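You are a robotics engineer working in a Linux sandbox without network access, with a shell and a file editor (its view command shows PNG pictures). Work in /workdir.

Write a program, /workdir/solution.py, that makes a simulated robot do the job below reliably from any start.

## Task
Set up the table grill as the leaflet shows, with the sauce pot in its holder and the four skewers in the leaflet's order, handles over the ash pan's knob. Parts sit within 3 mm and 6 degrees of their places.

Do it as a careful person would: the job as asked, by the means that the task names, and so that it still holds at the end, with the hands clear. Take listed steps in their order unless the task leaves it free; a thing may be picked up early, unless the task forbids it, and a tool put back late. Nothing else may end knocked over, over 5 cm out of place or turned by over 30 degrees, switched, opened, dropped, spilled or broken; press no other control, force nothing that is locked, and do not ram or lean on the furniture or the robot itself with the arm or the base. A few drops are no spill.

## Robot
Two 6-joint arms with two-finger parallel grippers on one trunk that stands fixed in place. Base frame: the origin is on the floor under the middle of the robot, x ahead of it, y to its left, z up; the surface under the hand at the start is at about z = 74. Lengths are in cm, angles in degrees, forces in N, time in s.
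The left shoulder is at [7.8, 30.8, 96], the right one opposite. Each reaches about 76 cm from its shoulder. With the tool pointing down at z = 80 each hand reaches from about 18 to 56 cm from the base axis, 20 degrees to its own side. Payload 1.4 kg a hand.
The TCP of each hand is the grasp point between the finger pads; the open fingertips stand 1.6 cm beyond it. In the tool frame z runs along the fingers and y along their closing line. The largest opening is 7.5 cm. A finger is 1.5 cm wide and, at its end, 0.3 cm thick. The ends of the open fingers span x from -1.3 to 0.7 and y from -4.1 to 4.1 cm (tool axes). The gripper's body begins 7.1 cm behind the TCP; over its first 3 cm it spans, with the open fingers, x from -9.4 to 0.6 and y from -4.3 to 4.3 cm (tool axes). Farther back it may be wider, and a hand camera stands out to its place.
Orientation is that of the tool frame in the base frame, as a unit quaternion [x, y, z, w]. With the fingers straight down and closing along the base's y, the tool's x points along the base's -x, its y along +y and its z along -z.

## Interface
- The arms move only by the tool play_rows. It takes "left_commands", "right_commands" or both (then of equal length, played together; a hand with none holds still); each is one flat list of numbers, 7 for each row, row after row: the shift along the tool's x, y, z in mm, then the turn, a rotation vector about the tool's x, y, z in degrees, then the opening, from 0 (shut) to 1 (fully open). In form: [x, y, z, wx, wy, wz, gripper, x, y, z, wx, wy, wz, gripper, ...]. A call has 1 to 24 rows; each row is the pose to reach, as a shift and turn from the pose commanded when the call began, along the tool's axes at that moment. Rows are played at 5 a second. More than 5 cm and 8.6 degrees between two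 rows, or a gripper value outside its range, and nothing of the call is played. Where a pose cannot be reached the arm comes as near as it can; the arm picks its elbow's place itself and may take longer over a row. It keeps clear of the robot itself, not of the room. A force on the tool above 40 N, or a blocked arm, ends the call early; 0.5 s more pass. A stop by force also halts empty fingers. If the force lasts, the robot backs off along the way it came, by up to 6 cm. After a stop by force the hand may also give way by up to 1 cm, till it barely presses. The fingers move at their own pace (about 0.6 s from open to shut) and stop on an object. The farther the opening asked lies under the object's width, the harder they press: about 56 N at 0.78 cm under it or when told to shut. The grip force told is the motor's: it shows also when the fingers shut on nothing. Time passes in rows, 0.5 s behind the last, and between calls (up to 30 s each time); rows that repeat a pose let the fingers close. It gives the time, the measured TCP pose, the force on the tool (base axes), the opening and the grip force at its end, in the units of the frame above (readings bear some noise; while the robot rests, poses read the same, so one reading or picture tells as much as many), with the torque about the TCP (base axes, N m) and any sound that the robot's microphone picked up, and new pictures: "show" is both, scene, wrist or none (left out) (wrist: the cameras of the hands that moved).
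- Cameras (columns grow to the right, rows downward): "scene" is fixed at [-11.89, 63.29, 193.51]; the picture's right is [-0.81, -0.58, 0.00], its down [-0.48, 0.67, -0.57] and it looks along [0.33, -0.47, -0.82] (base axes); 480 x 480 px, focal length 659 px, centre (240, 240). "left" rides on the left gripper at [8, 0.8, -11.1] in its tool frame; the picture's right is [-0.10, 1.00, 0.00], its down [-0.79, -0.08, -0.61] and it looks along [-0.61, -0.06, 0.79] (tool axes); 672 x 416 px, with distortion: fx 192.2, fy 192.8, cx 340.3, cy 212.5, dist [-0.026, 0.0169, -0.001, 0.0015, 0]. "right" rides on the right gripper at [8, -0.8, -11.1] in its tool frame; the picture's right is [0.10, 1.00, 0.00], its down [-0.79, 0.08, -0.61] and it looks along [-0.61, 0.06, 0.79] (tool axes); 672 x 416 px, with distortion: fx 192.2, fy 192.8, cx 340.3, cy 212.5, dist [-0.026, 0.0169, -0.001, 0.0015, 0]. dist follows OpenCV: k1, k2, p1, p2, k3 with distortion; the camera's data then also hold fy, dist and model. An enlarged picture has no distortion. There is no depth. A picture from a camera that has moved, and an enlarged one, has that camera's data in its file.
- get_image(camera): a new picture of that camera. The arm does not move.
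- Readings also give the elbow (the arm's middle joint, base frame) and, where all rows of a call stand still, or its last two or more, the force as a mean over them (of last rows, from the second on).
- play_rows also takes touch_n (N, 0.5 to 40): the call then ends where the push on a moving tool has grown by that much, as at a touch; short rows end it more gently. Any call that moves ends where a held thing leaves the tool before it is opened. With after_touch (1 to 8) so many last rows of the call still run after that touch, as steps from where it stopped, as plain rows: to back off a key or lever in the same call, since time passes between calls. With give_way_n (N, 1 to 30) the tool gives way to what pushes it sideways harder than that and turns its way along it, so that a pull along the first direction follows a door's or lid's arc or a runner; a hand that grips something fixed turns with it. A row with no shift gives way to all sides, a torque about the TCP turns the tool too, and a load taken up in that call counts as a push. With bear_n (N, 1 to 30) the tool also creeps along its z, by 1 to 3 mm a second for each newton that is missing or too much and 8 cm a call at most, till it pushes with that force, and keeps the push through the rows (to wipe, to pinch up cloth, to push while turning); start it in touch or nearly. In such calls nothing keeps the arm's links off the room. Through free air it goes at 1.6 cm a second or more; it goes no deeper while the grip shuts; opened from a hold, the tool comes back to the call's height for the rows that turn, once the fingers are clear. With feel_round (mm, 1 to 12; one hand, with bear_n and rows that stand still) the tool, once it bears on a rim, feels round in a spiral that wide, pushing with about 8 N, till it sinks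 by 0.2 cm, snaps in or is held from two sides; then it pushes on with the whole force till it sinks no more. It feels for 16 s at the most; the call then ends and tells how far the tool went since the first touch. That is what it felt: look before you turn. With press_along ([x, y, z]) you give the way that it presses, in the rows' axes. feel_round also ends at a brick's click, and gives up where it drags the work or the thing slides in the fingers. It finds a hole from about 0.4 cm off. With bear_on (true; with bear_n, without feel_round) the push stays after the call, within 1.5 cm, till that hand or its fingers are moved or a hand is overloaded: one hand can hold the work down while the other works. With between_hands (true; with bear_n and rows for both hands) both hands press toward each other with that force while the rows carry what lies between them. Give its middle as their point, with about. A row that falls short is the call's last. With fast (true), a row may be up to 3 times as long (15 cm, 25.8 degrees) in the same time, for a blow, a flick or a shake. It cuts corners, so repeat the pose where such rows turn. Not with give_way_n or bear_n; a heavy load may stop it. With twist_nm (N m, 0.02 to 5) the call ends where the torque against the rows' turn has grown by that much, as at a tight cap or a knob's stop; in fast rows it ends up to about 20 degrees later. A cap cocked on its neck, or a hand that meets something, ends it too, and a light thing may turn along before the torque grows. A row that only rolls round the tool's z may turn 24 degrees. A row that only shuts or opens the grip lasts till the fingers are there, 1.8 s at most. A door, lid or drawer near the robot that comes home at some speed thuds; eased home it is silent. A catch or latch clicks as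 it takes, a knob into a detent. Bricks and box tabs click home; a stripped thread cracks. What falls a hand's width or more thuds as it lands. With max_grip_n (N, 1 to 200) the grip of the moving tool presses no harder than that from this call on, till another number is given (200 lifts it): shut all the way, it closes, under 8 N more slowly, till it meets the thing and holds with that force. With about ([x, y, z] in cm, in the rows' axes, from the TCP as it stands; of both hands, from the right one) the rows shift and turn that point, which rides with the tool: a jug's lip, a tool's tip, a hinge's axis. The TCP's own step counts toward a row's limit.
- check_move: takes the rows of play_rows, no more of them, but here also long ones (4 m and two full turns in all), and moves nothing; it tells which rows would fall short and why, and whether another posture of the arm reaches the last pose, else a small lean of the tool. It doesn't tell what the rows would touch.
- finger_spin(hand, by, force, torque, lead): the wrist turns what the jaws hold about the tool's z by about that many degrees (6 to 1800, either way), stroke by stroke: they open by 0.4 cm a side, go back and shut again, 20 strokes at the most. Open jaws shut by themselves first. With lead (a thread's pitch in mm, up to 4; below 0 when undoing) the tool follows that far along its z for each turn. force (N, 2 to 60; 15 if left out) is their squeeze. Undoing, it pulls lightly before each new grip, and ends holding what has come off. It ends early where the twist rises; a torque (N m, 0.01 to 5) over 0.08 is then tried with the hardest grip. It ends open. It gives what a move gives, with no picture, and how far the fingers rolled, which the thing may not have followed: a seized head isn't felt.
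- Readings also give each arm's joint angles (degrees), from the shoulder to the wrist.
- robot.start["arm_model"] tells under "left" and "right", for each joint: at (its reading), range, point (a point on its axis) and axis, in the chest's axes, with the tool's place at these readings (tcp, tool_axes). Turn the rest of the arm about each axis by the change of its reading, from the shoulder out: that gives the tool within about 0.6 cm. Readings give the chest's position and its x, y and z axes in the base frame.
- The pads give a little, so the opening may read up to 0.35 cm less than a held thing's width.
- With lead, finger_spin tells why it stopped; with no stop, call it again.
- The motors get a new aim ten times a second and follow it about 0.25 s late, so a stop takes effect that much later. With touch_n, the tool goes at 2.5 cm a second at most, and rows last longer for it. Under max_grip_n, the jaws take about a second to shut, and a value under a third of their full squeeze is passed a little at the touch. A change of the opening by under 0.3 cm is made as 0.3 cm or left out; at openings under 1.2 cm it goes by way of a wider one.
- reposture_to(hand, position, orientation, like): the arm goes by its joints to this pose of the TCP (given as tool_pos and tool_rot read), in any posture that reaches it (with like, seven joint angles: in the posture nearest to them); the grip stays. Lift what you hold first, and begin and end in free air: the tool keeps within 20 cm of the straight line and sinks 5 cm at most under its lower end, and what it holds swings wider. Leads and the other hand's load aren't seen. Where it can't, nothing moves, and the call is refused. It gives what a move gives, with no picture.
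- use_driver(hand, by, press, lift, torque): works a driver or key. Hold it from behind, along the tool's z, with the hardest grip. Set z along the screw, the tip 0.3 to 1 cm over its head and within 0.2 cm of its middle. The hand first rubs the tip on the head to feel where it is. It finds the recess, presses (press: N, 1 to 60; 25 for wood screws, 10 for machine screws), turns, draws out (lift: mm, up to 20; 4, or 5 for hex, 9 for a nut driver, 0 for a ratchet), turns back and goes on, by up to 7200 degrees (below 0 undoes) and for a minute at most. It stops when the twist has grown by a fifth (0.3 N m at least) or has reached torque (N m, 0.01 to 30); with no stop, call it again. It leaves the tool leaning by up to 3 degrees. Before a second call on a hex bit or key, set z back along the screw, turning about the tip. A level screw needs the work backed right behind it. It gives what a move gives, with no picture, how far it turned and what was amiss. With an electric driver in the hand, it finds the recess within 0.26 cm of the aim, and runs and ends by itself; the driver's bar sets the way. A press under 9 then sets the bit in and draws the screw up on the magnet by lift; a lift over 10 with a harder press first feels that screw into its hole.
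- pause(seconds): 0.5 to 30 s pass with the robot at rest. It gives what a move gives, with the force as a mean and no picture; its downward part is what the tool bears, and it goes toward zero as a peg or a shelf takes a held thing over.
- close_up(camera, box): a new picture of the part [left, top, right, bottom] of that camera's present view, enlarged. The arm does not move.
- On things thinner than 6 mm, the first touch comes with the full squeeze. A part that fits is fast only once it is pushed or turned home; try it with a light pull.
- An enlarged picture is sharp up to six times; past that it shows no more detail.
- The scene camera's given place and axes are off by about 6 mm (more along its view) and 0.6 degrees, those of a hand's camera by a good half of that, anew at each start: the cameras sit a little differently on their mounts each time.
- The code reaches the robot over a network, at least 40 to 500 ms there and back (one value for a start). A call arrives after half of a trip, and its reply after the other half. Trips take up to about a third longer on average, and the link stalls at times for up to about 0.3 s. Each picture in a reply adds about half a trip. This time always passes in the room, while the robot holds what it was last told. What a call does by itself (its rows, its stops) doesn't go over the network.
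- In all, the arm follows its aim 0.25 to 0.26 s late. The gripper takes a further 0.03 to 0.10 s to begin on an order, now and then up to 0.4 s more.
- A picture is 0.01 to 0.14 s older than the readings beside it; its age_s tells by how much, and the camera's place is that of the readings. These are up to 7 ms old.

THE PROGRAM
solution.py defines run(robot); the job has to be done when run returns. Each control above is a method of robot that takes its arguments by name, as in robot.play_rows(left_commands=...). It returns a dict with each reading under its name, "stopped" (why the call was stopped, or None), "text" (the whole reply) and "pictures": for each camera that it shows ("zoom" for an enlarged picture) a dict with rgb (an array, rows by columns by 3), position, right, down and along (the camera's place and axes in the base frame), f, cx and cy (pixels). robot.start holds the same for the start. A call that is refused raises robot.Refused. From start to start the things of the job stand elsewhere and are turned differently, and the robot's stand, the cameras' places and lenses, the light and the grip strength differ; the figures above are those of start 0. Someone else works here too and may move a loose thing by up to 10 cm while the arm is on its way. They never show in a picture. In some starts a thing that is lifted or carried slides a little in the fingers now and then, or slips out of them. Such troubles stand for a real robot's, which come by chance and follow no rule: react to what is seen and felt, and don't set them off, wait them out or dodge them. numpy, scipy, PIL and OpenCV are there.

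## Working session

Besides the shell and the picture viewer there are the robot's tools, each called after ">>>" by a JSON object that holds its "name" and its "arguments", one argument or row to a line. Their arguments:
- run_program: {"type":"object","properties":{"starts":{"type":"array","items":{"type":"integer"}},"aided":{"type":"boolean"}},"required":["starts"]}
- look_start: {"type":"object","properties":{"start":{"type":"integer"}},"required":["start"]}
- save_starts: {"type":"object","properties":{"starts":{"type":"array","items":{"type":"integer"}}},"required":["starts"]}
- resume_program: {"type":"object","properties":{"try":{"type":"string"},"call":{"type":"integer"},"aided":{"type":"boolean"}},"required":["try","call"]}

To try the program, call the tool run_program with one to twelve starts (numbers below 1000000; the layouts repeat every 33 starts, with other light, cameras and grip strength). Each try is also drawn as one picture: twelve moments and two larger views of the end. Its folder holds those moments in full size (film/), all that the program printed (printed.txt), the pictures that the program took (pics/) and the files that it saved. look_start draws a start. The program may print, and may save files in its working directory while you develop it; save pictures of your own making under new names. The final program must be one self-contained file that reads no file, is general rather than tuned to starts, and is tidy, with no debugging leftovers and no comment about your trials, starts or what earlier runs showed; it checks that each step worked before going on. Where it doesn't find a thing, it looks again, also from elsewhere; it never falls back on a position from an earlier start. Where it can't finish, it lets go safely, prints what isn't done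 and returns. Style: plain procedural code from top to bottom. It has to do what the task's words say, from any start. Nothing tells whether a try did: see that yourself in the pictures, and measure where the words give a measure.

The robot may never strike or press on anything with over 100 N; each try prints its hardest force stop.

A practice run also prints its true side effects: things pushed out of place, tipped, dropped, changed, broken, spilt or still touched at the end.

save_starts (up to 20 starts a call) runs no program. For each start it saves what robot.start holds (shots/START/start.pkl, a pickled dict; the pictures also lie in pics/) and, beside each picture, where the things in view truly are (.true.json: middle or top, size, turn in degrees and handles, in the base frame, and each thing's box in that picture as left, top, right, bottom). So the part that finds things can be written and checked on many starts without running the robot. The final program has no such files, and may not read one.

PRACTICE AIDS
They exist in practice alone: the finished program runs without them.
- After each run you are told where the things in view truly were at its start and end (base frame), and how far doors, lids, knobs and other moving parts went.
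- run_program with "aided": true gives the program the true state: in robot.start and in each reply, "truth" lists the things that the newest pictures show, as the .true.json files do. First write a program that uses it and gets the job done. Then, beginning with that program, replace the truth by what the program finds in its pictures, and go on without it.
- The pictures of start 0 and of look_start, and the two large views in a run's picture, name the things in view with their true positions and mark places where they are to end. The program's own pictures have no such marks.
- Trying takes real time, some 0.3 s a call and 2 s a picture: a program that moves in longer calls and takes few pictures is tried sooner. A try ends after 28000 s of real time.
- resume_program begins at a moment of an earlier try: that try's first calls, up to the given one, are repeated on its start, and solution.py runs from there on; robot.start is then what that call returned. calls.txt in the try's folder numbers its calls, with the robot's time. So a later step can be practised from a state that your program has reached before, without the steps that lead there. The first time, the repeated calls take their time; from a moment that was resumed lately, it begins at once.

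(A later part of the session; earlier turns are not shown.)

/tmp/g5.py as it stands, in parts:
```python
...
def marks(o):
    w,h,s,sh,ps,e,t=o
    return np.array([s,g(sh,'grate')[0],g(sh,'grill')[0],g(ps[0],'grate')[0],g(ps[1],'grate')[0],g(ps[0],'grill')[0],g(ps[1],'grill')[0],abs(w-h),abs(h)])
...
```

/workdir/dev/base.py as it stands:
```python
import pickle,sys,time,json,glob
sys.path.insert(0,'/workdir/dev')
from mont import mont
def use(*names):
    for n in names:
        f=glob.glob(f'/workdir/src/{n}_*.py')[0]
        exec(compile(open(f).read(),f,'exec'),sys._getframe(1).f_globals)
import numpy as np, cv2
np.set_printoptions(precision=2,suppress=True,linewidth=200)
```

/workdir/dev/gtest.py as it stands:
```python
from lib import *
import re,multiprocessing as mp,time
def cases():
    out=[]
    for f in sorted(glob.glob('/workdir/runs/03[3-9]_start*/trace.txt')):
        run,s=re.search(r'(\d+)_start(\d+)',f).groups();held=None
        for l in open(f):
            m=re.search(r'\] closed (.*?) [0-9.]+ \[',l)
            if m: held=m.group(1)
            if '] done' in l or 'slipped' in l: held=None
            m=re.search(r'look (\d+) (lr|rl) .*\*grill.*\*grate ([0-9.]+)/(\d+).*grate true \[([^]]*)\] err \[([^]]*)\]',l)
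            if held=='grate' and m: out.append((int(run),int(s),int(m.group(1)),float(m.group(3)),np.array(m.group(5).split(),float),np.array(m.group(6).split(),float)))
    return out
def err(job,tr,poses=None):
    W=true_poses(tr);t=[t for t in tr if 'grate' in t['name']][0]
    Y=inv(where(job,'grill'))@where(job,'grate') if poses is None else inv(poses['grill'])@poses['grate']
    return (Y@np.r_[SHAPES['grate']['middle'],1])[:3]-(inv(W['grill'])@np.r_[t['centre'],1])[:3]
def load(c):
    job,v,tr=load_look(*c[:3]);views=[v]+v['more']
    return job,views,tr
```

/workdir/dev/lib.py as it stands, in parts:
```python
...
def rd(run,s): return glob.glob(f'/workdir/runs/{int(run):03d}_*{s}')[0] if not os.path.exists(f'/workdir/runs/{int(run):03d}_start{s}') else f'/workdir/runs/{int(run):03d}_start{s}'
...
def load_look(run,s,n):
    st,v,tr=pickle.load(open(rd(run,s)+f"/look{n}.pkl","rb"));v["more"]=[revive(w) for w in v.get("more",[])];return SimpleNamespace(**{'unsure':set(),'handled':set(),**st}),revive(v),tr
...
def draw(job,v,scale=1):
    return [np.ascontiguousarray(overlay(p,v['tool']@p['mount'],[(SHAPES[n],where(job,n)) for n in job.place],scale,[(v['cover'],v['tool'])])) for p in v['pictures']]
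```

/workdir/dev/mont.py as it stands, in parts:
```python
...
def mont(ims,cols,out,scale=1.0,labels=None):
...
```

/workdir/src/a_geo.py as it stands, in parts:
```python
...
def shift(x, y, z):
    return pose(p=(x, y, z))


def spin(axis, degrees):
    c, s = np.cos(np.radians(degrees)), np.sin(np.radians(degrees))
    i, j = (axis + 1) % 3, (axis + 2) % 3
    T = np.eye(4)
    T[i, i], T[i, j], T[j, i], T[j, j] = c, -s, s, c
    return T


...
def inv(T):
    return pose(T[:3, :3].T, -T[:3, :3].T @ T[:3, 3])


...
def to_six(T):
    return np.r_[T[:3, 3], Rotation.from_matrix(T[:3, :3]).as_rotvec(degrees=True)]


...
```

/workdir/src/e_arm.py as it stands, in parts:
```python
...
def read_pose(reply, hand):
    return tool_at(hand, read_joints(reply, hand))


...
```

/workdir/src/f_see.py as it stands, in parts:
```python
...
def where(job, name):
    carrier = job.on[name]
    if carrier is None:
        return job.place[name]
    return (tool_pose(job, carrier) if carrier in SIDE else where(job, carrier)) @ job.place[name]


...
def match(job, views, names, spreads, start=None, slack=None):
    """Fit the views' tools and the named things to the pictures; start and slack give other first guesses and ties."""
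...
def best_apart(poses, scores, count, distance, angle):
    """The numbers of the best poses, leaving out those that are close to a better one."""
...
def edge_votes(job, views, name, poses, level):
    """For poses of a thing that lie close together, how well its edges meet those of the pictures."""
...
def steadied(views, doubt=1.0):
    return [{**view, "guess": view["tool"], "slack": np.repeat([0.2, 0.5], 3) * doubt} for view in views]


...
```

```bash
cd /workdir; cat >> /tmp/g5.py <<'E'
print('-----')
wt=np.array([0,0,0,1,1,.5,.5,0,0])
for c,out in R:
    m=np.array([marks(o)@wt for o in out]);m[0]+=0.03;k=m.argmax()
    if abs(out[k][5][0])>0.3:
        b=min(range(len(out)),key=lambda i:abs(out[i][5][0]))
        print(c,'inc',marks(out[0])[3:7],out[0][5][0].round(2),'| chosen %.2f %.1f'%out[k][:2],marks(out[k])[3:7],out[k][5],'| best',marks(out[b])[3:7],out[b][5][0].round(2))
E
dev/py /tmp/g5.py | sed -n '/-----/,$p'
```

```text
-----
(33, 121, 35) inc [0.82 0.55 0.48 0.8 ] 0.28 | chosen -0.84 0.0 [0.82 0.87 0.49 0.8 ] [-0.38  0.06  0.19] | best [0.82 0.55 0.48 0.8 ] 0.28
(33, 130, 62) inc [0.81 0.59 0.72 0.77] 0.45 | chosen -2.45 -1.8 [0.8  0.77 0.73 0.77] [-2.01  0.04  0.16] | best [0.81 0.7  0.65 0.8 ] -0.38
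(33, 130, 63) inc [0.81 0.58 0.69 0.82] 0.5 | chosen -0.77 0.0 [0.81 0.69 0.63 0.82] [-0.37 -0.01  0.19] | best [0.81 0.69 0.63 0.82] -0.37
(33, 130, 72) inc [0.8  0.64 0.68 0.8 ] 0.51 | chosen -0.91 -1.8 [0.79 0.84 0.65 0.82] [-0.66  0.01  0.3 ] | best [0.8  0.64 0.68 0.8 ] 0.51
(33, 130, 73) inc [0.82 0.57 0.64 0.77] 0.45 | chosen -0.98 0.0 [0.83 0.7  0.6  0.82] [-0.37  0.03  0.12] | best [0.82 0.53 0.72 0.81] 0.04
(33, 130, 74) inc [0.81 0.57 0.72 0.82] 0.57 | chosen -0.98 0.0 [0.81 0.68 0.65 0.83] [-0.31  0.03  0.13] | best [0.81 0.68 0.65 0.83] -0.31
(33, 130, 78) inc [0.82 0.56 0.51 0.77] 0.57 | chosen -2.45 -1.8 [0.81 0.74 0.78 0.8 ] [-1.86  0.04  0.06] | best [0.83 0.66 0.68 0.81] -0.07
(33, 130, 80) inc [0.81 0.57 0.67 0.78] 0.81 | chosen 0.56 0.0 [0.8  0.6  0.66 0.79] [ 1.4  -0.03  0.11] | best [0.8  0.57 0.6  0.79] 0.47
(33, 130, 85) inc [0.82 0.84 0.78 0.66] 0.35 | chosen 0.00 0.0 [0.82 0.84 0.78 0.66] [ 0.35 -0.01  0.08] | best [0.82 0.84 0.78 0.66] 0.35
(33, 152, 38) inc [0.76 0.78 0.77 0.79] 1.95 | chosen 0.00 0.0 [0.76 0.78 0.77 0.79] [1.95 0.08 0.1 ] | best [0.68 0.61 0.65 0.78] 0.98
(34, 117, 38) inc [0.75 0.54 0.75 0.75] 0.36 | chosen 0.91 0.0 [0.75 0.72 0.72 0.76] [-0.32  0.07  0.26] | best [0.75 0.72 0.72 0.76] -0.32
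(34, 117, 39) inc [0.81 0.53 0.76 0.71] 0.21 | chosen 0.91 0.0 [0.81 0.72 0.75 0.69] [-0.45  0.14  0.25] | best [0.81 0.53 0.76 0.71] 0.21
(34, 117, 43) inc [0.78 0.54 0.79 0.6 ] 0.13 | chosen 0.91 0.0 [0.79 0.7  0.81 0.64] [-0.43  0.02  0.12] | best [0.78 0.54 0.79 0.6 ] 0.13
(34, 117, 45) inc [0.76 0.52 0.86 0.6 ] 0.35 | chosen -0.98 0.0 [0.78 0.62 0.8  0.62] [1.51 0.02 0.07] | best [0.76 0.52 0.86 0.6 ] 0.35
(34, 122, 41) inc [0.39 0.71 0.59 0.75] -1.79 | chosen 0.00 0.0 [0.39 0.71 0.59 0.75] [-1.79 -0.1   0.05] | best [0.17 0.74 0.6  0.75] 0.03
(34, 125, 42) inc [0.98 0.19 0.63 0.76] -0.38 | chosen 0.00 0.0 [0.98 0.19 0.63 0.76] [-0.38 -0.06  0.21] | best [0.98 0.19 0.63 0.76] -0.38
(35, 132, 42) inc [0.81 0.46 0.71 0.79] 0.4 | chosen 0.00 0.0 [0.81 0.46 0.71 0.79] [ 0.4  -0.05 -0.01] | best [0.56 0.45 0.68 0.78] 0.39
(35, 133, 31) inc [0.5  0.53 0.62 0.6 ] 0.2 | chosen -0.63 0.0 [0.47 0.75 0.58 0.61] [-0.31  0.15 -0.18] | best [0.5  0.53 0.62 0.6 ] 0.2
(35, 136, 50) inc [0.84 0.67 0.71 0.72] -0.01 | chosen -0.84 0.0 [0.84 0.83 0.75 0.74] [ 0.49 -0.1  -0.06] | best [0.84 0.67 0.71 0.72] -0.01
(35, 136, 52) inc [0.85 0.67 0.69 0.72] -0.06 | chosen -0.77 0.0 [0.85 0.82 0.74 0.73] [ 0.33 -0.16 -0.04] | best [0.85 0.67 0.69 0.72] -0.06
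(35, 136, 57) inc [0.85 0.67 0.66 0.73] 0.03 | chosen -0.84 0.0 [0.85 0.83 0.67 0.75] [ 0.46 -0.08  0.01] | best [0.85 0.67 0.66 0.73] 0.03
(36, 220, 37) inc [0.89 0.46 0.57 0.72] -0.74 | chosen 0.35 0.0 [0.89 0.56 0.63 0.72] [-0.43 -0.06  0.01] | best [0.89 0.56 0.63 0.72] -0.43
(36, 220, 38) inc [0.84 0.65 0.51 0.8 ] -0.36 | chosen 0.70 0.0 [0.84 0.84 0.47 0.79] [ 0.55 -0.17 -0.  ] | best [0.84 0.65 0.51 0.8 ] -0.36
(37, 231, 40) inc [0.4  0.68 0.58 0.66] 1.47 | chosen -1.82 -1.8 [0.4  0.77 0.58 0.66] [-0.31  0.26 -0.28] | best [0.4  0.77 0.58 0.66] -0.31
(37, 231, 41) inc [0.41 0.73 0.31 0.76] 1.48 | chosen -1.75 -1.8 [0.41 0.84 0.35 0.77] [-0.33  0.38 -0.23] | best [0.41 0.65 0.32 0.76] 0.13
(37, 231, 56) inc [0.4  0.36 0.23 0.69] 0.16 | chosen 0.70 1.8 [0.4  0.38 0.32 0.71] [0.58 0.18 0.03] | best [0.4  0.36 0.23 0.69] 0.16
(37, 231, 57) inc [0.38 0.3  0.11 0.83] -1.73 | chosen 0.00 0.0 [0.38 0.3  0.11 0.83] [-1.73  0.44 -0.37] | best [0.37 0.29 0.1  0.83] -0.83
(37, 231, 70) inc [0.66 0.79 0.29 0.8 ] 1.93 | chosen 0.00 0.0 [0.66 0.79 0.29 0.8 ] [ 1.93 -0.09  0.15] | best [0.54 0.82 0.49 0.83] 0.12
(37, 231, 88) inc [0.59 0.47 0.39 0.67] -0.44 | chosen -1.82 -1.8 [0.62 0.45 0.59 0.67] [-2.02  0.2   0.58] | best [0.6  0.33 0.45 0.67] 0.07
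(37, 231, 89) inc [0.57 0.37 0.14 0.8 ] -0.23 | chosen 0.70 0.0 [0.58 0.37 0.18 0.8 ] [ 0.47  0.86 -1.14] | best [0.57 0.37 0.14 0.8 ] -0.23
(37, 231, 91) inc [0.69 0.33 0.23 0.74] -0.42 | chosen 0.91 0.0 [0.72 0.37 0.18 0.72] [ 0.54  1.06 -1.44] | best [0.69 0.33 0.23 0.74] -0.42
(37, 231, 92) inc [0.72 0.36 0.   0.77] -0.02 | chosen -1.12 0.0 [0.72 0.37 0.94 0.76] [-1.19  1.08 -1.59] | best [0.72 0.36 0.   0.77] -0.02
(37, 231, 104) inc [0.62 0.63 0.44 0.75] 0.53 | chosen -2.38 -1.8 [0.69 0.77 0.78 0.79] [-1.75 -0.13  0.16] | best [0.62 0.86 0.43 0.79] 0.04
(37, 250, 46) inc [0.65 0.64 0.37 0.73] -0.52 | chosen 1.26 1.8 [0.7  0.71 0.54 0.74] [-1.63 -0.11  0.16] | best [0.65 0.79 0.33 0.74] 0.12
(37, 250, 47) inc [0.47 0.46 0.32 0.73] -0.66 | chosen 1.33 1.8 [0.53 0.47 0.25 0.72] [-1.95 -0.06  0.02] | best [0.42 0.46 0.22 0.75] 0.32
(37, 250, 48) inc [0.4  0.45 0.18 0.71] -2.27 | chosen 0.56 0.0 [0.4  0.46 0.23 0.71] [-2.88 -0.18 -0.03] | best [0.38 0.44 0.14 0.73] -0.22
```

```bash
cd /workdir; cat dev/show2.py; grep -E "look (4[6-9]|5[0-9]) |closed|done|TROUBLE" runs/035_start136/trace.txt | sed -n 1,40p | cut -c1-250
```

```text
from lib import *
run,s=sys.argv[1:3];ims=[];lab=[]
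for n in sys.argv[3:]:
    job,v,tr=load_look(run,int(s),n.rstrip('rw'));k=0 if 'w' in n else 1
    ims.append(v['pictures'][k]['rgb'][::-1,::-1,::-1] if 'r' in n else draw(job,v)[k][::-1,::-1]);lab.append(n)
mont(ims,2,'/workdir/view/a.png',1,lab)
[46 132 239] closed pot 4.62 [-0.1   0.01 -0.05  0.08 -0.1  -0.04]
[81 230 330] closed ash pan 3.55 [-0.07  0.1  -0.21 -0.06  0.63 -0.02]
[117 309 397] closed grill 0.41 [ 0.05 -0.11 -0.01 -0.18  0.16  0.23]
[155 401 505] done ash pan None
[173 444 537] closed ash pan 3.55 [-0.05  0.09 -0.   -0.15 -0.32  0.2 ]
[210 516 616] done ash pan [ 0.06 -3.65  0.    0.09]
[226 548 642] done ash pan [0.2  0.01 0.   0.32]
[244 603 685] done grate None
[262 645 720] closed grate 0.78 [-0.19 -0.04 -0.09 -0.43 -0.07 -0.19]
[278 682 760] done grate None
[288 714 783] look 46 r corr 0.04 0.1 *grate 0.84/13879 
[293 726 792] look 47 r corr 0.08 0.0 *grate 0.84/14402 first 0.47/908 
[294 729 793] closed grate 0.78 [-0.09  0.11  0.02 -0.04 -0.15  0.16]
[303 748 821] look 48 rl corr 0.33 0.8 *grill 0.65/7303 *grate 0.67/21693 peppe 0.48/1168 secon 0.39/462  | grate true [ -0.58 -11.47  13.4 ] err [ 0.02 -0.    0.21] yaw 0.1 tilt 2 est 2.9
[310 768 841] look 49 rl corr 0.20 0.6 *grill 0.69/4654 *grate 0.72/21478 peppe 0.45/1122  | grate true [-0.14 -0.07 11.3 ] err [-0.02 -0.04  0.07] yaw 0.1 tilt 1 est 0.6
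[314 774 851] look 50 rl corr 0.08 0.3 *grill 0.72/5870 *grate 0.78/20895 peppe 0.44/1144  | grate true [ 0.08  0.5  10.7 ] err [-0.03 -0.1  -0.1 ] yaw 0.1 tilt 1 est 1.2
[318 781 861] look 51 rl corr 0.06 0.2 *grill 0.73/4091 *grate 0.75/20984 peppe 0.43/1186  | grate true [ 0.01  0.19 11.7 ] err [ 0.04 -0.15 -0.01] yaw 0.0 tilt 1 est 0.4
[322 787 871] look 52 rl corr 0.07 0.2 *grill 0.71/5079 *grate 0.78/21022 peppe 0.44/1141  | grate true [ 0.32  0.7  10.7 ] err [-0.06 -0.22 -0.13] yaw 0.1 tilt 1 est 1.6
[326 794 882] look 53 rl corr 0.05 0.1 *grill 0.73/3972 *grate 0.75/21038 peppe 0.45/1172  | grate true [ 0.01  0.19 11.6 ] err [-0.05 -0.05 -0.05] yaw -0.1 tilt 1 est 0.6
[330 801 892] look 54 rl corr 0.15 0.4 *grill 0.74/4935 *grate 0.84/21073 peppe 0.45/1134  | grate true [ 0.19  0.67 10.7 ] err [-0.03 -0.1   0.08] yaw -0.1 tilt 1 est 1.3
[335 810 904] look 55 rl corr 0.08 0.1 *grill 0.73/4037 *grate 0.85/20756 peppe 0.45/1183  | grate true [ 0.27  0.04 11.5 ] err [-0.04 -0.05  0.12] yaw -0.1 tilt 0 est 0.1
[340 819 914] look 56 rl corr 0.11 0.2 *grill 0.72/3387 *grate 0.85/20772 peppe 0.44/1188  | grate true [ 0.1   0.14 11.7 ] err [ 0.01 -0.1   0.09] yaw -0.1 tilt 0 est 0.2
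[344 825 923] look 57 rl corr 0.20 0.4 *grill 0.72/5230 *grate 0.79/20833 peppe 0.45/1125  | grate true [ 0.1   0.72 10.6 ] err [ 0.   -0.12 -0.08] yaw 0.1 tilt 2 est 1.9
[344 825 923] TROUBLE the grate does not go into its place 
[351 842 945] look 58 rl corr 0.36 0.7 *grill 0.66/6084 *grate 0.47/20055  | grate true [  0.01 -10.89  14.4 ] err [ 0.56 -0.07  0.17] yaw -0.5 tilt 0 est 0.7
[358 862 965] look 59 rl corr 0.11 0.2 *grill 0.75/3521 *grate 0.84/21548 peppe 0.43/1090  | grate true [-0.45  0.   11.5 ] err [-0.03 -0.04  0.08] yaw 0.1 tilt 1 est 0.7
[379 898 1007] done grate [ 0.16 -0.01  0.07  0.27]
[399 948 1045] closed first rail 0.26 [-0.16 -0.05 -0.06  0.24 -0.09  0.01]
[430 1008 1127] done first rail [0.   0.02 0.07 0.29]
[448 1049 1157] closed second rail 0.26 [-0.01  0.07 -0.1  -0.09 -0.04 -0.02]
[480 1119 1250] done second rail [-0.02 -0.03 -0.    0.12]
[482 1122 1252] TROUBLE row 1 steps farther than a row can; nothing moved Traceback (most recent call last):
[497 1162 1282] closed pot 4.62 [ 0.06  0.01 -0.25 -0.11  0.35  0.22]
[518 1204 1335] done pot [0.08 0.03 0.15 1.6 ]
[536 1246 1366] closed sausage 1.48 [-0.06 -0.12 -0.11  0.51 -0.46  0.1 ]
[560 1299 1428] done sausage [0.08 0.04 0.09 0.21]
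[573 1328 1449] closed maize 1.48 [-0.02  0.05 -0.05  0.13 -0.08 -0.07]
[600 1388 1513] done maize [-0.   -0.03  0.06  1.29]
[613 1417 1535] closed pepper 1.48 [-0.1   0.07 -0.1   0.19 -0.1  -0.12]
[650 1499 1631] done pepper [-0.01 -0.04  0.11  0.21]
```

```bash
cd /workdir; cat > dev/show4.py <<'E'
from lib import *
ims=[];lab=[]
for a in sys.argv[1:]:
    run,s,n=a.split(':');job,v,tr=load_look(run,int(s),n);o=v['more'][0]
    ims+= [o['pictures'][-1]['rgb'][::-1,::-1,::-1],draw(job,o)[-1][::-1,::-1]];lab+=[a,a]
mont(ims,2,'/workdir/view/a.png',1,lab)
E
dev/py show4.py 35:136:50 34:117:38 33:130:65
```

```text
(no output)
```

View /workdir/view/a.png

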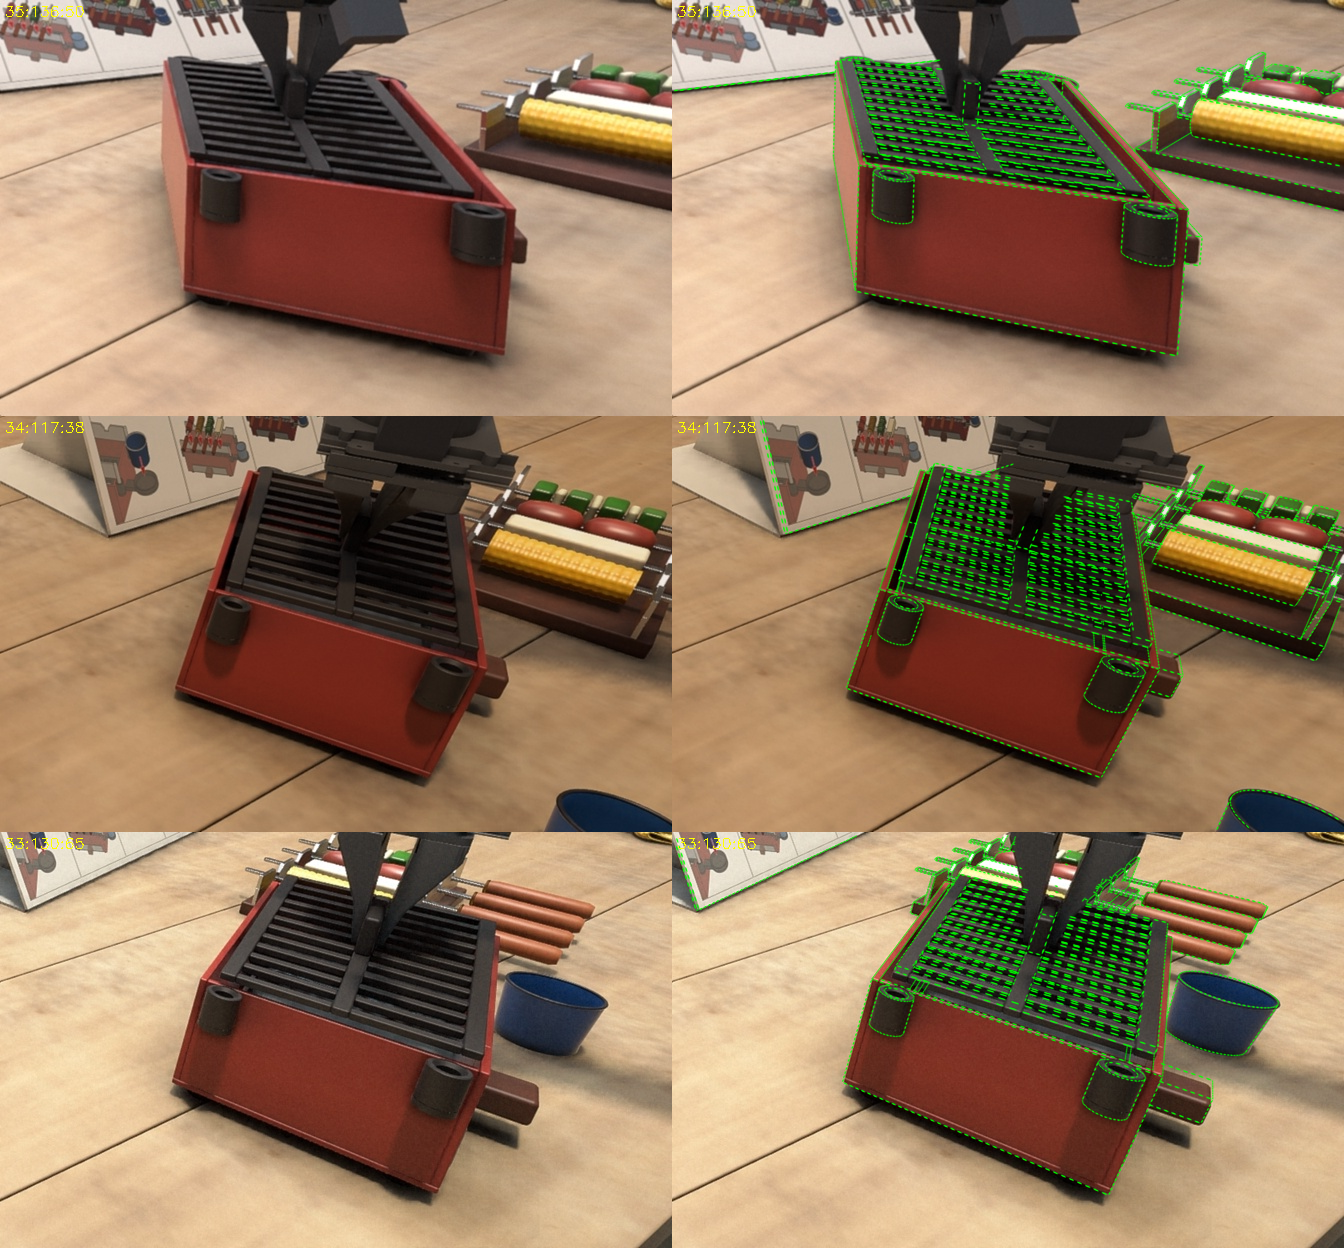

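```bash
cd /workdir; cat > /tmp/g6.py <<'E'
from gtest import *
C=cases()
prev=None
for c in C:
    if 10.1<c[4][2]<11.1 and abs(c[4][1])<2 and c[:2]!=(36,218):
        st,v,tr=pickle.load(open(rd(c[0],c[1])+f"/look{c[2]}.pkl","rb"));job=SimpleNamespace(**st)
        Y=inv(where(job,'grill'))@where(job,'grate')
        lag=inv(where(job,'grill'))[:3,:3]@(read_pose(job.reply,v['hand'])[:3,3]-job.aim[v['hand']][:3,3])
        before=prev[4] if prev and prev[:2]==c[:2] else None
        print(c[:3],'before',before,'true',c[4],'err',c[5],'normal',np.degrees(Y[:2,2]).round(1),'lag',lag)
    prev=c
E
dev/py /tmp/g6.py
```

```text
(33, 121, 38) before [-0.19  0.19 11.7 ] true [ 0.01  0.79 10.6 ] err [ 0.13 -0.    0.03] normal [ 0.1 -2.2] lag [0.22 0.67 0.8 ]
(33, 130, 64) before [-0.4   0.07 11.5 ] true [-1.03  0.06 10.7 ] err [0.67 0.01 0.02] normal [ 1.9 -0.4] lag [-0.5   0.02  0.89]
(33, 130, 66) before [-0.81 -0.22 11.5 ] true [-1.16 -0.   10.8 ] err [ 0.84  0.03 -0.03] normal [ 1.4 -0.5] lag [-0.33  0.05  0.94]
(33, 130, 68) before [-0.84  0.   11.6 ] true [-1.31 -0.16 10.7 ] err [ 0.99  0.   -0.01] normal [ 1.6 -0.1] lag [-0.42 -0.12  0.91]
(33, 130, 70) before [-1.06 -0.03 11.8 ] true [-1.41 -0.13 10.7 ] err [ 1.01 -0.    0.01] normal [ 1.4 -0.1] lag [-0.32 -0.11  0.89]
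(33, 130, 75) before [-0.55 -0.09 11.7 ] true [-1.19 -0.1  10.6 ] err [0.79 0.04 0.07] normal [ 2.  -0.1] lag [-0.41  0.02  0.89]
(33, 130, 77) before [-0.71  0.07 11.8 ] true [-1.   -0.16 10.8 ] err [0.74 0.04 0.03] normal [ 1.1 -0.1] lag [-0.32 -0.1   1.06]
(33, 130, 79) before [-0.74 -0.03 11.8 ] true [-1.09 -0.13 10.7 ] err [ 0.82 -0.04  0.03] normal [ 1.4 -0. ] lag [-0.29 -0.11  0.93]
(33, 130, 81) before [-0.84  0.   11.7 ] true [-1.28 -0.06 10.8 ] err [0.82 0.03 0.05] normal [ 1.2 -0.3] lag [-0.45 -0.02  1.08]
(33, 130, 85) before [-0.33 -0.06 11.5 ] true [-0.33 -0.37 10.7 ] err [ 0.31 -0.    0.1 ] normal [-0.2  0.6] lag [-0.02 -0.31  0.99]
(34, 112, 41) before [ 0.01  0.15 11.8 ] true [-0.35  0.1  10.6 ] err [-0.02 -0.02  0.12] normal [1.  0.1] lag [-0.4   0.15  0.86]
(34, 117, 39) before [-0.44 -0.14 11.2 ] true [-0.32  0.58 10.6 ] err [0.23 0.17 0.3 ] normal [ 0.2 -2.1] lag [0.05 0.56 1.05]
(34, 117, 41) before [-0.21 -0.13 11.6 ] true [-0.25 -0.45 10.8 ] err [0.28 0.02 0.24] normal [0.1 0.3] lag [-0.04 -0.3   1.22]
(34, 122, 46) before [ 1.84  0.01 11.6 ] true [ 2.37  0.21 10.5 ] err [-1.8   0.02  0.05] normal [-1.8 -0. ] lag [0.55 0.1  0.77]
(34, 122, 49) before [ 1.67 -0.13 11.5 ] true [ 2.29  0.02 10.6 ] err [-1.73  0.07  0.02] normal [-1.4 -0.1] lag [0.52 0.15 0.88]
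(34, 122, 51) before [ 1.89 -0.12 11.8 ] true [ 2.46  0.16 10.6 ] err [-1.8   0.02 -0.02] normal [-1.7 -0.1] lag [0.58 0.28 0.79]
(34, 125, 39) before [ 0.21  0.13 11.9 ] true [-0.4  -0.07 10.9 ] err [ 0.02 -0.03  0.07] normal [1.2 0.3] lag [-0.2  -0.07 -0.45]
(34, 125, 44) before [0.28 0.31 7.5 ] true [-0.35 -0.2  10.9 ] err [ 0.06 -0.04  0.08] normal [0.7 0.3] lag [-0.12 -0.13 -0.27]
(35, 122, 42) before [ 0.1  -0.29 11.9 ] true [ 0.63 -0.12 10.6 ] err [-0.34  0.42 -0.18] normal [-1.1 -0.3] lag [0.41 0.27 0.75]
(35, 122, 44) before [ 0.32 -0.52 11.7 ] true [ 0.45 -0.47 10.7 ] err [-0.36  0.38 -0.18] normal [0.2 0.9] lag [ 0.1  -0.05  0.37]
(35, 136, 50) before [-0.14 -0.07 11.3 ] true [ 0.08  0.5  10.7 ] err [-0.03 -0.1  -0.1 ] normal [-0.2 -1.2] lag [0.06 0.46 0.9 ]
(35, 136, 52) before [ 0.01  0.19 11.7 ] true [ 0.32  0.7  10.7 ] err [-0.06 -0.22 -0.13] normal [-0.3 -1.6] lag [0.25 0.56 0.77]
(35, 136, 54) before [ 0.01  0.19 11.6 ] true [ 0.19  0.67 10.7 ] err [-0.03 -0.1   0.08] normal [-0.1 -1.3] lag [0.27 0.51 0.84]
(35, 136, 57) before [ 0.1   0.14 11.7 ] true [ 0.1   0.72 10.6 ] err [ 0.   -0.12 -0.08] normal [-0.3 -1.8] lag [0.28 0.64 0.88]
(35, 140, 34) before [ -2.   -11.01  11.4 ] true [ 0.05 -0.16 10.8 ] err [0.04 0.04 0.09] normal [-1.3  0.4] lag [-0.01 -0.07 -0.27]
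(35, 143, 56) before [ 0.05 -0.05 12.  ] true [ 0.27 -0.06 10.2 ] err [-0.05 -0.06  0.03] normal [ 0.  -0.2] lag [0.12 0.01 0.27]
(36, 214, 30) before [ 0.01  0.03 11.6 ] true [-0.14 -0.46 10.7 ] err [0.09 0.03 0.1 ] normal [-0.2  0.8] lag [ 0.01 -0.29  0.96]
(36, 222, 34) before [ 0.07  0.02 11.6 ] true [ 0.76  0.23 10.5 ] err [-0.06  0.02  0.06] normal [-1.8 -0. ] lag [0.61 0.18 0.73]
(36, 229, 40) before [ 0.11 -0.26 11.5 ] true [ 0.71 -0.04 10.6 ] err [0.   0.01 0.11] normal [-1.1  0.2] lag [0.63 0.12 0.93]
(37, 231, 42) before [-1.4  -0.43 12.  ] true [-1.11 -0.23 11.  ] err [-0.38  0.39 -0.31] normal [-0.8 -0.2] lag [0.31 0.26 0.95]
(37, 231, 45) before [ 1.18 -0.14 11.4 ] true [ 1.97 -0.02 10.5 ] err [-1.28  0.06  0.01] normal [-1.8 -0.2] lag [0.66 0.21 0.76]
(37, 231, 47) before [ 1.31 -0.08 11.7 ] true [ 2.01  0.08 10.5 ] err [-1.29  0.04 -0.02] normal [-2.2 -0.4] lag [0.72 0.21 0.7 ]
(37, 231, 49) before [ 1.4  -0.12 11.6 ] true [ 1.79  0.06 10.6 ] err [-1.32  0.11 -0.04] normal [-1.5 -0.2] lag [0.49 0.19 0.81]
(37, 231, 53) before [ 1.43 -0.02 12.  ] true [ 1.88  0.02 10.6 ] err [-1.3   0.04  0.01] normal [-1.2 -0.3] lag [0.49 0.14 0.88]
(37, 231, 55) before [ 1.31 -0.08 11.6 ] true [-0.27 -0.01 10.9 ] err [ 0.21 -0.01  0.24] normal [ 0.5 -0.6] lag [-0.06 -0.04 -0.15]
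(37, 231, 56) before [-0.27 -0.01 10.9 ] true [-0.27 -0.01 10.9 ] err [0.07 0.18 0.04] normal [ 1.8 -0.6] lag [-0.07 -0.09 -0.14]
(37, 231, 58) before [-0.31 -0.1  10.  ] true [ 3.26  1.1  10.9 ] err [-0.32  0.02  1.22] normal [24.6 -4.5] lag [1.29 0.47 2.09]
(37, 231, 61) before [ -0.11 -10.46  14.3 ] true [-0.88 -0.74 10.8 ] err [ 0.36  0.09 -0.01] normal [1.6 1.8] lag [-0.66 -0.84 -0.9 ]
(37, 231, 62) before [-0.88 -0.74 10.8 ] true [-1.04 -0.89 10.8 ] err [ 0.41  0.17 -0.01] normal [1.6 2. ] lag [-0.62 -0.73 -0.81]
(37, 231, 63) before [-1.04 -0.89 10.8 ] true [-1.17 -0.95 10.8 ] err [ 0.4   0.21 -0.03] normal [1.6 2. ] lag [-0.74 -0.81 -0.97]
(37, 231, 64) before [-1.17 -0.95 10.8 ] true [-1.08 -0.99 10.8 ] err [ 0.39  0.12 -0.01] normal [1.5 2.3] lag [-0.75 -0.77 -0.93]
(37, 231, 65) before [-1.08 -0.99 10.8 ] true [-1.08 -0.99 10.8 ] err [ 0.43  0.13 -0.01] normal [1.6 2.3] lag [-0.61 -0.88 -0.88]
(37, 231, 66) before [-1.08 -0.99 10.8 ] true [-1.08 -0.99 10.8 ] err [0.45 0.14 0.02] normal [1.4 2.1] lag [-0.69 -0.85 -1.05]
(37, 231, 67) before [-1.08 -0.99 10.8 ] true [-1.17 -0.95 10.8 ] err [0.44 0.12 0.03] normal [1.3 2.3] lag [-0.74 -0.78 -0.82]
(37, 231, 68) before [-1.17 -0.95 10.8 ] true [-1.01 -0.8  10.8 ] err [0.4  0.08 0.01] normal [1.5 2.2] lag [-0.56 -0.78 -0.92]
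(37, 231, 69) before [-1.01 -0.8  10.8 ] true [-1.06 -0.67 10.9 ] err [-0.13  0.1   0.01] normal [1.5 1.2] lag [-0.29 -0.27 -0.35]
(37, 231, 74) before [ -0.55 -10.51  14.3 ] true [-3.32 -0.13 10.4 ] err [ 2.4  -0.07  0.03] normal [3.4 1.2] lag [-1.24 -0.3  -1.32]
(37, 232, 36) before [ 0.42  0.21 11.3 ] true [ 1.05  0.26 10.5 ] err [-0.48 -0.09  0.1 ] normal [-1.8 -0.1] lag [0.53 0.29 0.91]
(37, 232, 38) before [ 0.22  0.1  11.6 ] true [ 1.05  0.26 10.5 ] err [-0.42 -0.05  0.1 ] normal [-1.7 -0.1] lag [0.5  0.14 0.85]
(37, 232, 40) before [ 0.3   0.04 11.5 ] true [ 1.05  0.26 10.5 ] err [-0.37 -0.04  0.12] normal [-1.6 -0.2] lag [0.63 0.11 0.85]
(37, 232, 42) before [ 0.39 -0.01 11.5 ] true [ 1.    0.18 10.5 ] err [-0.02  0.05  0.05] normal [-1.9  0.1] lag [0.6  0.11 0.84]
(37, 239, 43) before [ 0.17 -0.51 11.7 ] true [ 0.4  -0.52 10.9 ] err [-0.07  0.18  0.07] normal [-0.6  0.3] lag [0.14 0.06 0.97]
(37, 241, 48) before [ 0.05 -0.1  11.9 ] true [ 0.33  0.2  10.9 ] err [ 0.   -0.06  0.  ] normal [-1.  -0.4] lag [ 0.34 -0.04  1.18]
(37, 250, 36) before [ 0.58 -0.03 11.7 ] true [ 1.37  0.31 10.5 ] err [-0.56 -0.04  0.06] normal [-2.1  0. ] lag [0.66 0.2  0.79]
(37, 250, 38) before [ 0.36 -0.02 11.5 ] true [ 1.32  0.22 10.5 ] err [-0.57  0.02  0.09] normal [-1.8 -0.1] lag [0.64 0.18 0.78]
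(37, 250, 41) before [ 0.63  0.05 11.7 ] true [ 1.23  0.28 10.4 ] err [-0.57 -0.05  0.05] normal [-2.5  0. ] lag [0.6  0.2  0.69]
(37, 250, 43) before [ 0.72  0.   11.7 ] true [ 1.37  0.31 10.5 ] err [-0.67 -0.02  0.06] normal [-1.8  0. ] lag [0.71 0.23 0.84]
(37, 250, 47) before [ 0.49  0.02 11.6 ] true [ 1.37  0.31 10.5 ] err [-0.76  0.03  0.13] normal [-1.4  0.2] lag [0.72 0.16 0.84]
```

```bash
cd /workdir; grep -E "look (4[0-5]) |SLID|RIVAL" runs/037_start231/trace.txt | sed -n 1,14p | cut -c1-250; cat > /tmp/g7.py <<'E'
from gtest import *
for c in [(37,231,40),(37,232,32),(35,122,42),(37,239,40),(35,133,31)]:
    job,views,tr=load(c);name='grate'
    views, held, tool = steadied(views, 0.005), job.place[name], views[0]["tool"]
    print(c,'held rel grasp',to_six(held@job.grasp[views[0]['hand']]['pose']),err(job,tr))
    slides = np.array([shift(x, 0, z) @ spin(1, a) for x in np.arange(-1.5, 1.6, 0.3) for z in np.arange(-0.9, 2.2, 0.3) for a in np.arange(-30, 31, 2)])
    poses = tool @ slides @ held
    for vs,lab in ((views,'both'),(views[:1],'own')):
        job.place[name]=held
        votes=edge_votes(job, vs, name, poses, 1)
        for k in best_apart(poses,votes,6,0.8,5):
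            job.place[name]=inv(tool)@poses[k]
            fitted, shares = match(job, vs, [name], (0.3, 0.25, 0.2, 0.15, 0.1, 0.08), slack={name: (0.3, 0.03, 0.3, 0.3, 3, 0.3)})
            print(' ',lab,'%.2f'%votes[k],to_six(slides[k]),'->',to_six(inv(tool)@fitted[name]@inv(held)),'%.2f'%shares[name][0],err(job,tr,fitted))
E
dev/py /tmp/g7.py; dev/py show2.py 37 231 39 40w 40 43
```

```text
[208 538 778]   SLID grate [0.4  0.84 0.49 0.54] [  0.62  -0.    -0.46   0.45 -10.33  -0.55]
[242 623 875] look 40 lr corr 0.72 1.4 *grill 0.63/6268 *grate 0.49/26034 leafl 0.45/1702 secon 0.46/235  | grate true [ -1.46 -10.91  11.7 ] err [ 1.38  0.29 -0.54] yaw 1.3 tilt 4 est 5.0
[250 648 906] look 41 lr corr 0.27 0.7 *grill 0.68/4269 skewe 0.47/805 *grate 0.48/22833 sausa 0.30/256 maize 0.46/528 peppe 0.19/304 chees 0.45/427  | grate true [-1.4  -0.43 12.  ] err [ 1.39  0.39 -0.3 ] yaw 0.3 tilt 1 est 0.7
[254 656 919]   RIVAL grate [0.47 0.48 0.48 0.44] [-1.85 -0.1  -0.07 -0.39  0.18  0.14]
[254 656 920] look 42 lr corr 0.16 0.6 *grill 0.48/6768 *grate 0.50/22209  | grate true [-1.11 -0.23 11.  ] err [-0.38  0.39 -0.31] yaw 0.0 tilt 1 est 0.8
[261 677 949]   SLID grate [0.49 0.58 0.6  0.45] [ 0.57 -0.05 -0.92  0.59  1.1  -0.1 ]
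[261 677 950] look 43 lr corr 0.12 0.3 *grill 0.73/5290 *grate 0.70/23004 peppe 0.48/451  | grate true [ 0.75 -0.4  12.4 ] err [-1.3   0.2   0.19] yaw -0.6 tilt 1 est 0.5
[266 687 966] look 44 lr corr 0.11 0.4 *grill 0.72/4073 *grate 0.76/22304  | grate true [ 1.18 -0.14 11.4 ] err [-1.23  0.08  0.02] yaw 0.4 tilt 1 est 0.6
[270 695 980] look 45 lr corr 0.14 0.0 *grill 0.75/6577 *grate 0.76/22062  | grate true [ 1.97 -0.02 10.5 ] err [-1.28  0.06  0.01] yaw 0.2 tilt 2 est 1.8
[323 832 1169]   SLID grate [0.63 0.67 0.67 0.67] [-1.22 -0.01  0.66 -0.15  0.9   0.02]
[343 885 1236]   RIVAL grate [0.35 0.39 0.39 0.38] [-1.49  0.06  0.08  0.68  0.02  0.01]
[348 897 1262]   SLID grate [0.34 0.48 0.48 0.48] [-0.05 -0.01 -0.06  0.02 30.42 -0.04]
[363 938 1337]   SLID grate [0.27 0.54 0.56 0.43] [-0.04 -0.1  -0.39  0.   21.32  0.03]
[405 1023 1499]   SLID grate [0.51 0.57 0.55 0.52] [ 0.21  0.04 -0.52 -0.02 -0.21 -0.1 ]
(37, 231, 40) held rel grasp [-0.33  0.24  1.   -0.22 -0.32  0.77] [ 1.38  0.29 -0.54]
  both 1.34 [ 0.3  0.  -0.   0.   0.   0. ] -> [ 0.25  0.09  0.06  0.06  0.09 -0.01] 0.48 [ 1.19  0.38 -0.71]
  both 1.21 [ 1.5  0.  -0.9  0.   0.   0. ] -> [ 1.53  0.03 -1.02  0.19 -0.1  -0.08] 0.54 [-0.45  0.29 -0.41]
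  both 1.17 [-0.6  0.  -0.   0.   6.   0. ] -> [-0.65 -0.01 -0.01 -0.03  5.86 -0.41] 0.42 [ 1.77  0.29 -0.27]
  both 1.10 [-1.2  0.   0.9  0.   0.   0. ] -> [-1.3   0.05  1.05  0.04 -0.14  0.02] 0.46 [ 3.02  0.36 -0.8 ]
  both 1.07 [-1.5  0.   1.2  0.  -6.   0. ] -> [-1.49 -0.02  1.2   0.27 -5.82 -0.19] 0.40 [ 3.41  0.29 -0.76]
  both 1.07 [ 0.3  0.  -0.   0.  -6.   0. ] -> [ 0.19 -0.01  0.02  0.71 -4.85 -0.04] 0.42 [ 1.35  0.26 -0.58]
  own 0.74 [-1.5  0.   1.5  0.  28.   0. ] -> [-1.52  0.    1.59  0.24 27.97 -0.27] 0.61 [ 2.69  0.31 -1.32]
  own 0.70 [-0.9  0.   0.3  0.  28.   0. ] -> [-0.88 -0.    0.26  0.03 28.45 -0.01] 0.50 [ 1.46  0.29 -0.48]
  own 0.66 [-0.6  0.   1.8  0.  30.   0. ] -> [-0.52 -0.    1.73  0.21 31.55 -0.27] 0.72 [ 1.79  0.3  -1.93]
  own 0.66 [-0.9  0.  -0.6  0.  28.   0. ] -> [-0.82 -0.   -0.61  0.13 28.07 -0.17] 0.44 [0.99 0.27 0.24]
  own 0.63 [ 0.3  0.  -0.3  0.  -2.   0. ] -> [ 0.43 -0.08 -0.72  0.7  -0.82 -0.55] 0.67 [ 0.66  0.18 -0.12]
  own 0.62 [-1.5  0.  -0.   0.  22.   0. ] -> [-1.54 -0.    0.03  0.02 21.82  0.04] 0.40 [2.12 0.3  0.04]
(37, 232, 32) held rel grasp [ 0.02 -0.01 -0.01  0.12 -2.29  0.19] [ 0.16 -0.25  0.33]
  both 1.42 [ 0.  0. -0.  0.  0.  0.] -> [ 0.01 -0.   -0.    0.03 -0.06  0.03] 0.61 [ 0.15 -0.26  0.33]
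  both 1.33 [-0.9  0.   0.9  0.   0.   0. ] -> [-0.87  0.04  0.86  0.03  0.39 -0.16] 0.71 [ 1.37 -0.19  0.18]
  both 1.22 [ 0.6  0.  -0.6  0.   2.   0. ] -> [ 0.58 -0.   -0.6  -0.16  1.09 -0.11] 0.57 [-0.68 -0.27  0.46]
  both 1.08 [-0.6  0.   0.9  0.   6.   0. ] -> [-0.7   0.01  0.99  0.15  5.95 -0.12] 0.47 [ 1.24 -0.23 -0.02]
  both 1.07 [ 0.6  0.  -0.6  0.  14.   0. ] -> [ 0.62  0.02 -0.62  0.14 14.    0.06] 0.39 [-0.9  -0.26  0.48]
  both 1.05 [-0.3  0.   0.9  0.  16.   0. ] -> [-0.34  0.01  0.91 -0.2  15.87 -0.03] 0.41 [ 0.77 -0.23 -0.13]
  own 0.89 [-0.9  0.   0.9  0.   0.   0. ] -> [-0.86  0.    0.86 -0.17  0.4  -0.12] 0.85 [ 1.36 -0.22  0.18]
  own 0.80 [ 1.5  0.   1.5  0.  30.   0. ] -> [ 1.42 -0.01  1.51 -0.06 29.01  0.1 ] 0.22 [-0.42 -0.26 -1.6 ]
  own 0.78 [ 0.6  0.  -0.3  0.   2.   0. ] -> [ 0.55  0.01 -0.36 -0.09  1.65 -0.08] 0.72 [-0.52 -0.26  0.28]
  own 0.77 [-0.3  0.   2.1  0.  24.   0. ] -> [-0.25 -0.01  1.94  0.33 23.68 -0.44] 0.48 [ 1.23 -0.25 -0.95]
  own 0.71 [-0.6  0.   2.1  0.   8.   0. ] -> [-0.63 -0.02  2.23  0.14  8.19 -0.11] 0.46 [ 1.91 -0.24 -1.03]
  own 0.70 [-0.9  0.   0.6  0.   6.   0. ] -> [-0.95  0.    0.75  0.09  6.11 -0.1 ] 0.49 [ 1.29 -0.23  0.33]
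(35, 122, 42) held rel grasp [ 0.19  0.35  0.49 -0.26 -1.51  0.09] [-0.34  0.42 -0.18]
  both 0.94 [ 0.  0. -0.  0.  0.  0.] -> [-0.01 -0.02 -0.   -0.12  0.01 -0.05] 0.53 [-0.34  0.41 -0.18]
  both 0.80 [ 1.5  0.  -0.9  0.   0.   0. ] -> [ 1.5  -0.02 -1.   -0.11 -0.03 -0.06] 0.51 [-2.15  0.42 -0.21]
  both 0.79 [-1.5  0.   0.9  0.   0.   0. ] -> [-1.51 -0.01  1.   -0.08  0.02 -0.06] 0.51 [ 1.47  0.4  -0.15]
  both 0.71 [-1.2  0.   1.2  0.   6.   0. ] -> [-1.18  0.    1.09 -0.18  5.23  0.01] 0.37 [ 1.13  0.41 -0.42]
  both 0.68 [ 0.   0.  -0.3  0.   6.   0. ] -> [-0.01 -0.01 -0.27 -0.04  5.68 -0.21] 0.43 [-0.62  0.41  0.04]
  both 0.68 [-1.5  0.   0.6  0.  28.   0. ] -> [-1.46  0.01  0.59  0.03 28.48 -0.02] 0.33 [0.55 0.42 0.26]
  own 0.59 [-1.5  0.   0.6  0.  28.   0. ] -> [-1.53  0.    0.63 -0.04 28.08  0.04] 0.46 [0.65 0.42 0.26]
  own 0.56 [-1.5  0.   0.3  0.   2.   0. ] -> [-1.57 -0.04  0.42  0.73  2.23 -0.03] 0.55 [1.15 0.35 0.36]
  own 0.56 [-0.3  0.  -0.3  0.  -2.   0. ] -> [-0.33 -0.02 -0.17  0.31 -2.46 -0.05] 0.53 [-0.11  0.39  0.15]
  own 0.55 [-1.2  0.   2.1  0.  30.   0. ] -> [-1.19  0.    2.09  0.21 30.49 -0.24] 0.58 [ 1.14  0.4  -1.11]
  own 0.54 [ 1.2  0.  -0.9  0.  -2.   0. ] -> [ 1.22 -0.04 -1.08  0.22 -0.65 -0.17] 0.52 [-1.94  0.39  0.02]
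  own 0.53 [ 0.   0.  -0.3  0.   6.   0. ] -> [ 0.02 -0.01 -0.4   0.08  6.   -0.19] 0.46 [-0.72  0.41  0.12]
(37, 239, 40) held rel grasp [ 0.46  0.41  0.29 -0.3  -0.3  -0.63] [-0.36  0.49 -0.19]
  both 0.94 [ 0.  0. -0.  0.  0.  0.] -> [-0.01 -0.03 -0.01  0.16 -0.07  0.05] 0.48 [-0.35  0.46 -0.18]
  both 0.91 [-1.5  0.   0.9  0.   4.   0. ] -> [-1.51 -0.02  0.91  0.25  3.73  0.2 ] 0.46 [ 1.32  0.44 -0.06]
  both 0.75 [-0.6  0.   0.6  0.  -2.   0. ] -> [-0.59 -0.04  0.51  0.43 -1.95  0.31] 0.43 [ 0.47  0.43 -0.28]
  both 0.73 [-0.6  0.  -0.6  0.   6.   0. ] -> [-0.63 -0.02 -0.46  0.21  6.17 -0.07] 0.38 [-0.24  0.47  0.58]
  both 0.73 [-1.2  0.   0.9  0.  12.   0. ] -> [-1.17  0.    0.92 -0.01 11.62 -0.09] 0.37 [ 0.86  0.47 -0.21]
  both 0.72 [-0.6  0.   0.3  0.  -8.   0. ] -> [-0.6  -0.01  0.27  0.17 -7.15  0.11] 0.38 [ 0.46  0.46 -0.09]
  own 0.65 [-1.5  0.  -0.3  0.  24.   0. ] -> [-1.51  0.   -0.33 -0.05 23.56  0.06] 0.50 [0.18 0.48 1.14]
  own 0.61 [-1.5  0.   0.9  0.   4.   0. ] -> [-1.47 -0.02  0.78  0.19  4.03  0.2 ] 0.50 [1.2  0.45 0.02]
  own 0.56 [-1.5  0.   1.5  0.  10.   0. ] -> [-1.55 -0.    1.71  0.03 10.28 -0.04] 0.41 [ 1.66  0.45 -0.65]
  own 0.53 [-1.2  0.   0.6  0.  26.   0. ] -> [-1.23  0.    0.56  0.23 26.25 -0.25] 0.56 [0.41 0.47 0.28]
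  own 0.53 [-0.9  0.   1.8  0.  30.   0. ] -> [-0.85  0.    1.77  0.03 29.72 -0.  ] 0.43 [ 0.73  0.48 -0.89]
  own 0.53 [-0.6  0.  -0.6  0.  26.   0. ] -> [-0.58  0.01 -0.61  0.22 26.25 -0.23] 0.53 [-0.79  0.49  0.87]
(35, 133, 31) held rel grasp [ 0.06  0.45  0.32 -0.79 -0.93 -0.27] [ 0.1   0.33 -0.36]
  both 1.23 [ 0.6  0.  -0.3  0.   0.   0. ] -> [ 0.5  -0.02 -0.34  0.26 -0.14  0.15] 0.56 [-0.49  0.29 -0.3 ]
  both 1.12 [-0.9  0.   0.6  0.   2.   0. ] -> [-0.93 -0.02  0.62 -0.36  1.49 -0.39] 0.41 [ 1.18  0.33 -0.44]
  both 1.11 [-0.3  0.  -0.3  0.  -4.   0. ] -> [-0.29 -0.05 -0.32  0.37 -3.89  0.38] 0.48 [0.28 0.27 0.07]
  both 1.01 [-0.6  0.   0.6  0.  -4.   0. ] -> [-0.61 -0.01  0.63  0.48 -3.41  0.17] 0.38 [ 1.01  0.33 -0.61]
  both 0.98 [ 0.   0.  -0.9  0.   2.   0. ] -> [-0.07 -0.03 -0.75  0.51  2.13  0.24] 0.48 [-0.24  0.28  0.33]
  both 0.98 [-0.3  0.  -0.   0.   2.   0. ] -> [-0.24 -0.06 -0.03 -0.05  1.55 -0.25] 0.38 [ 0.27  0.27 -0.21]
  own 0.62 [-0.6  0.  -0.3  0.  12.   0. ] -> [-0.74  0.   -0.09  0.1  11.77 -0.28] 0.40 [0.47 0.33 0.1 ]
  own 0.61 [-0.3  0.   0.3  0.   0.   0. ] -> [-0.29 -0.04  0.19  0.56  0.07 -0.08] 0.42 [ 0.45  0.28 -0.38]
  own 0.59 [-1.5  0.  -0.   0.  10.   0. ] -> [-1.56 -0.    0.15  0.01 10.13 -0.07] 0.41 [1.34 0.34 0.29]
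  own 0.59 [-0.9  0.   0.9  0.  30.   0. ] -> [-0.89  0.    0.85  0.11 29.96 -0.13] 0.53 [ 0.73  0.34 -0.53]
  own 0.59 [-1.5  0.   2.1  0.  30.   0. ] -> [-1.49  0.    2.08  0.1  29.99 -0.12] 0.59 [ 1.85  0.37 -1.31]
  own 0.58 [-1.5  0.   1.8  0.  22.   0. ] -> [-1.61 -0.    2.09  0.11 21.95 -0.09] 0.41 [ 2.11  0.37 -1.33]
```

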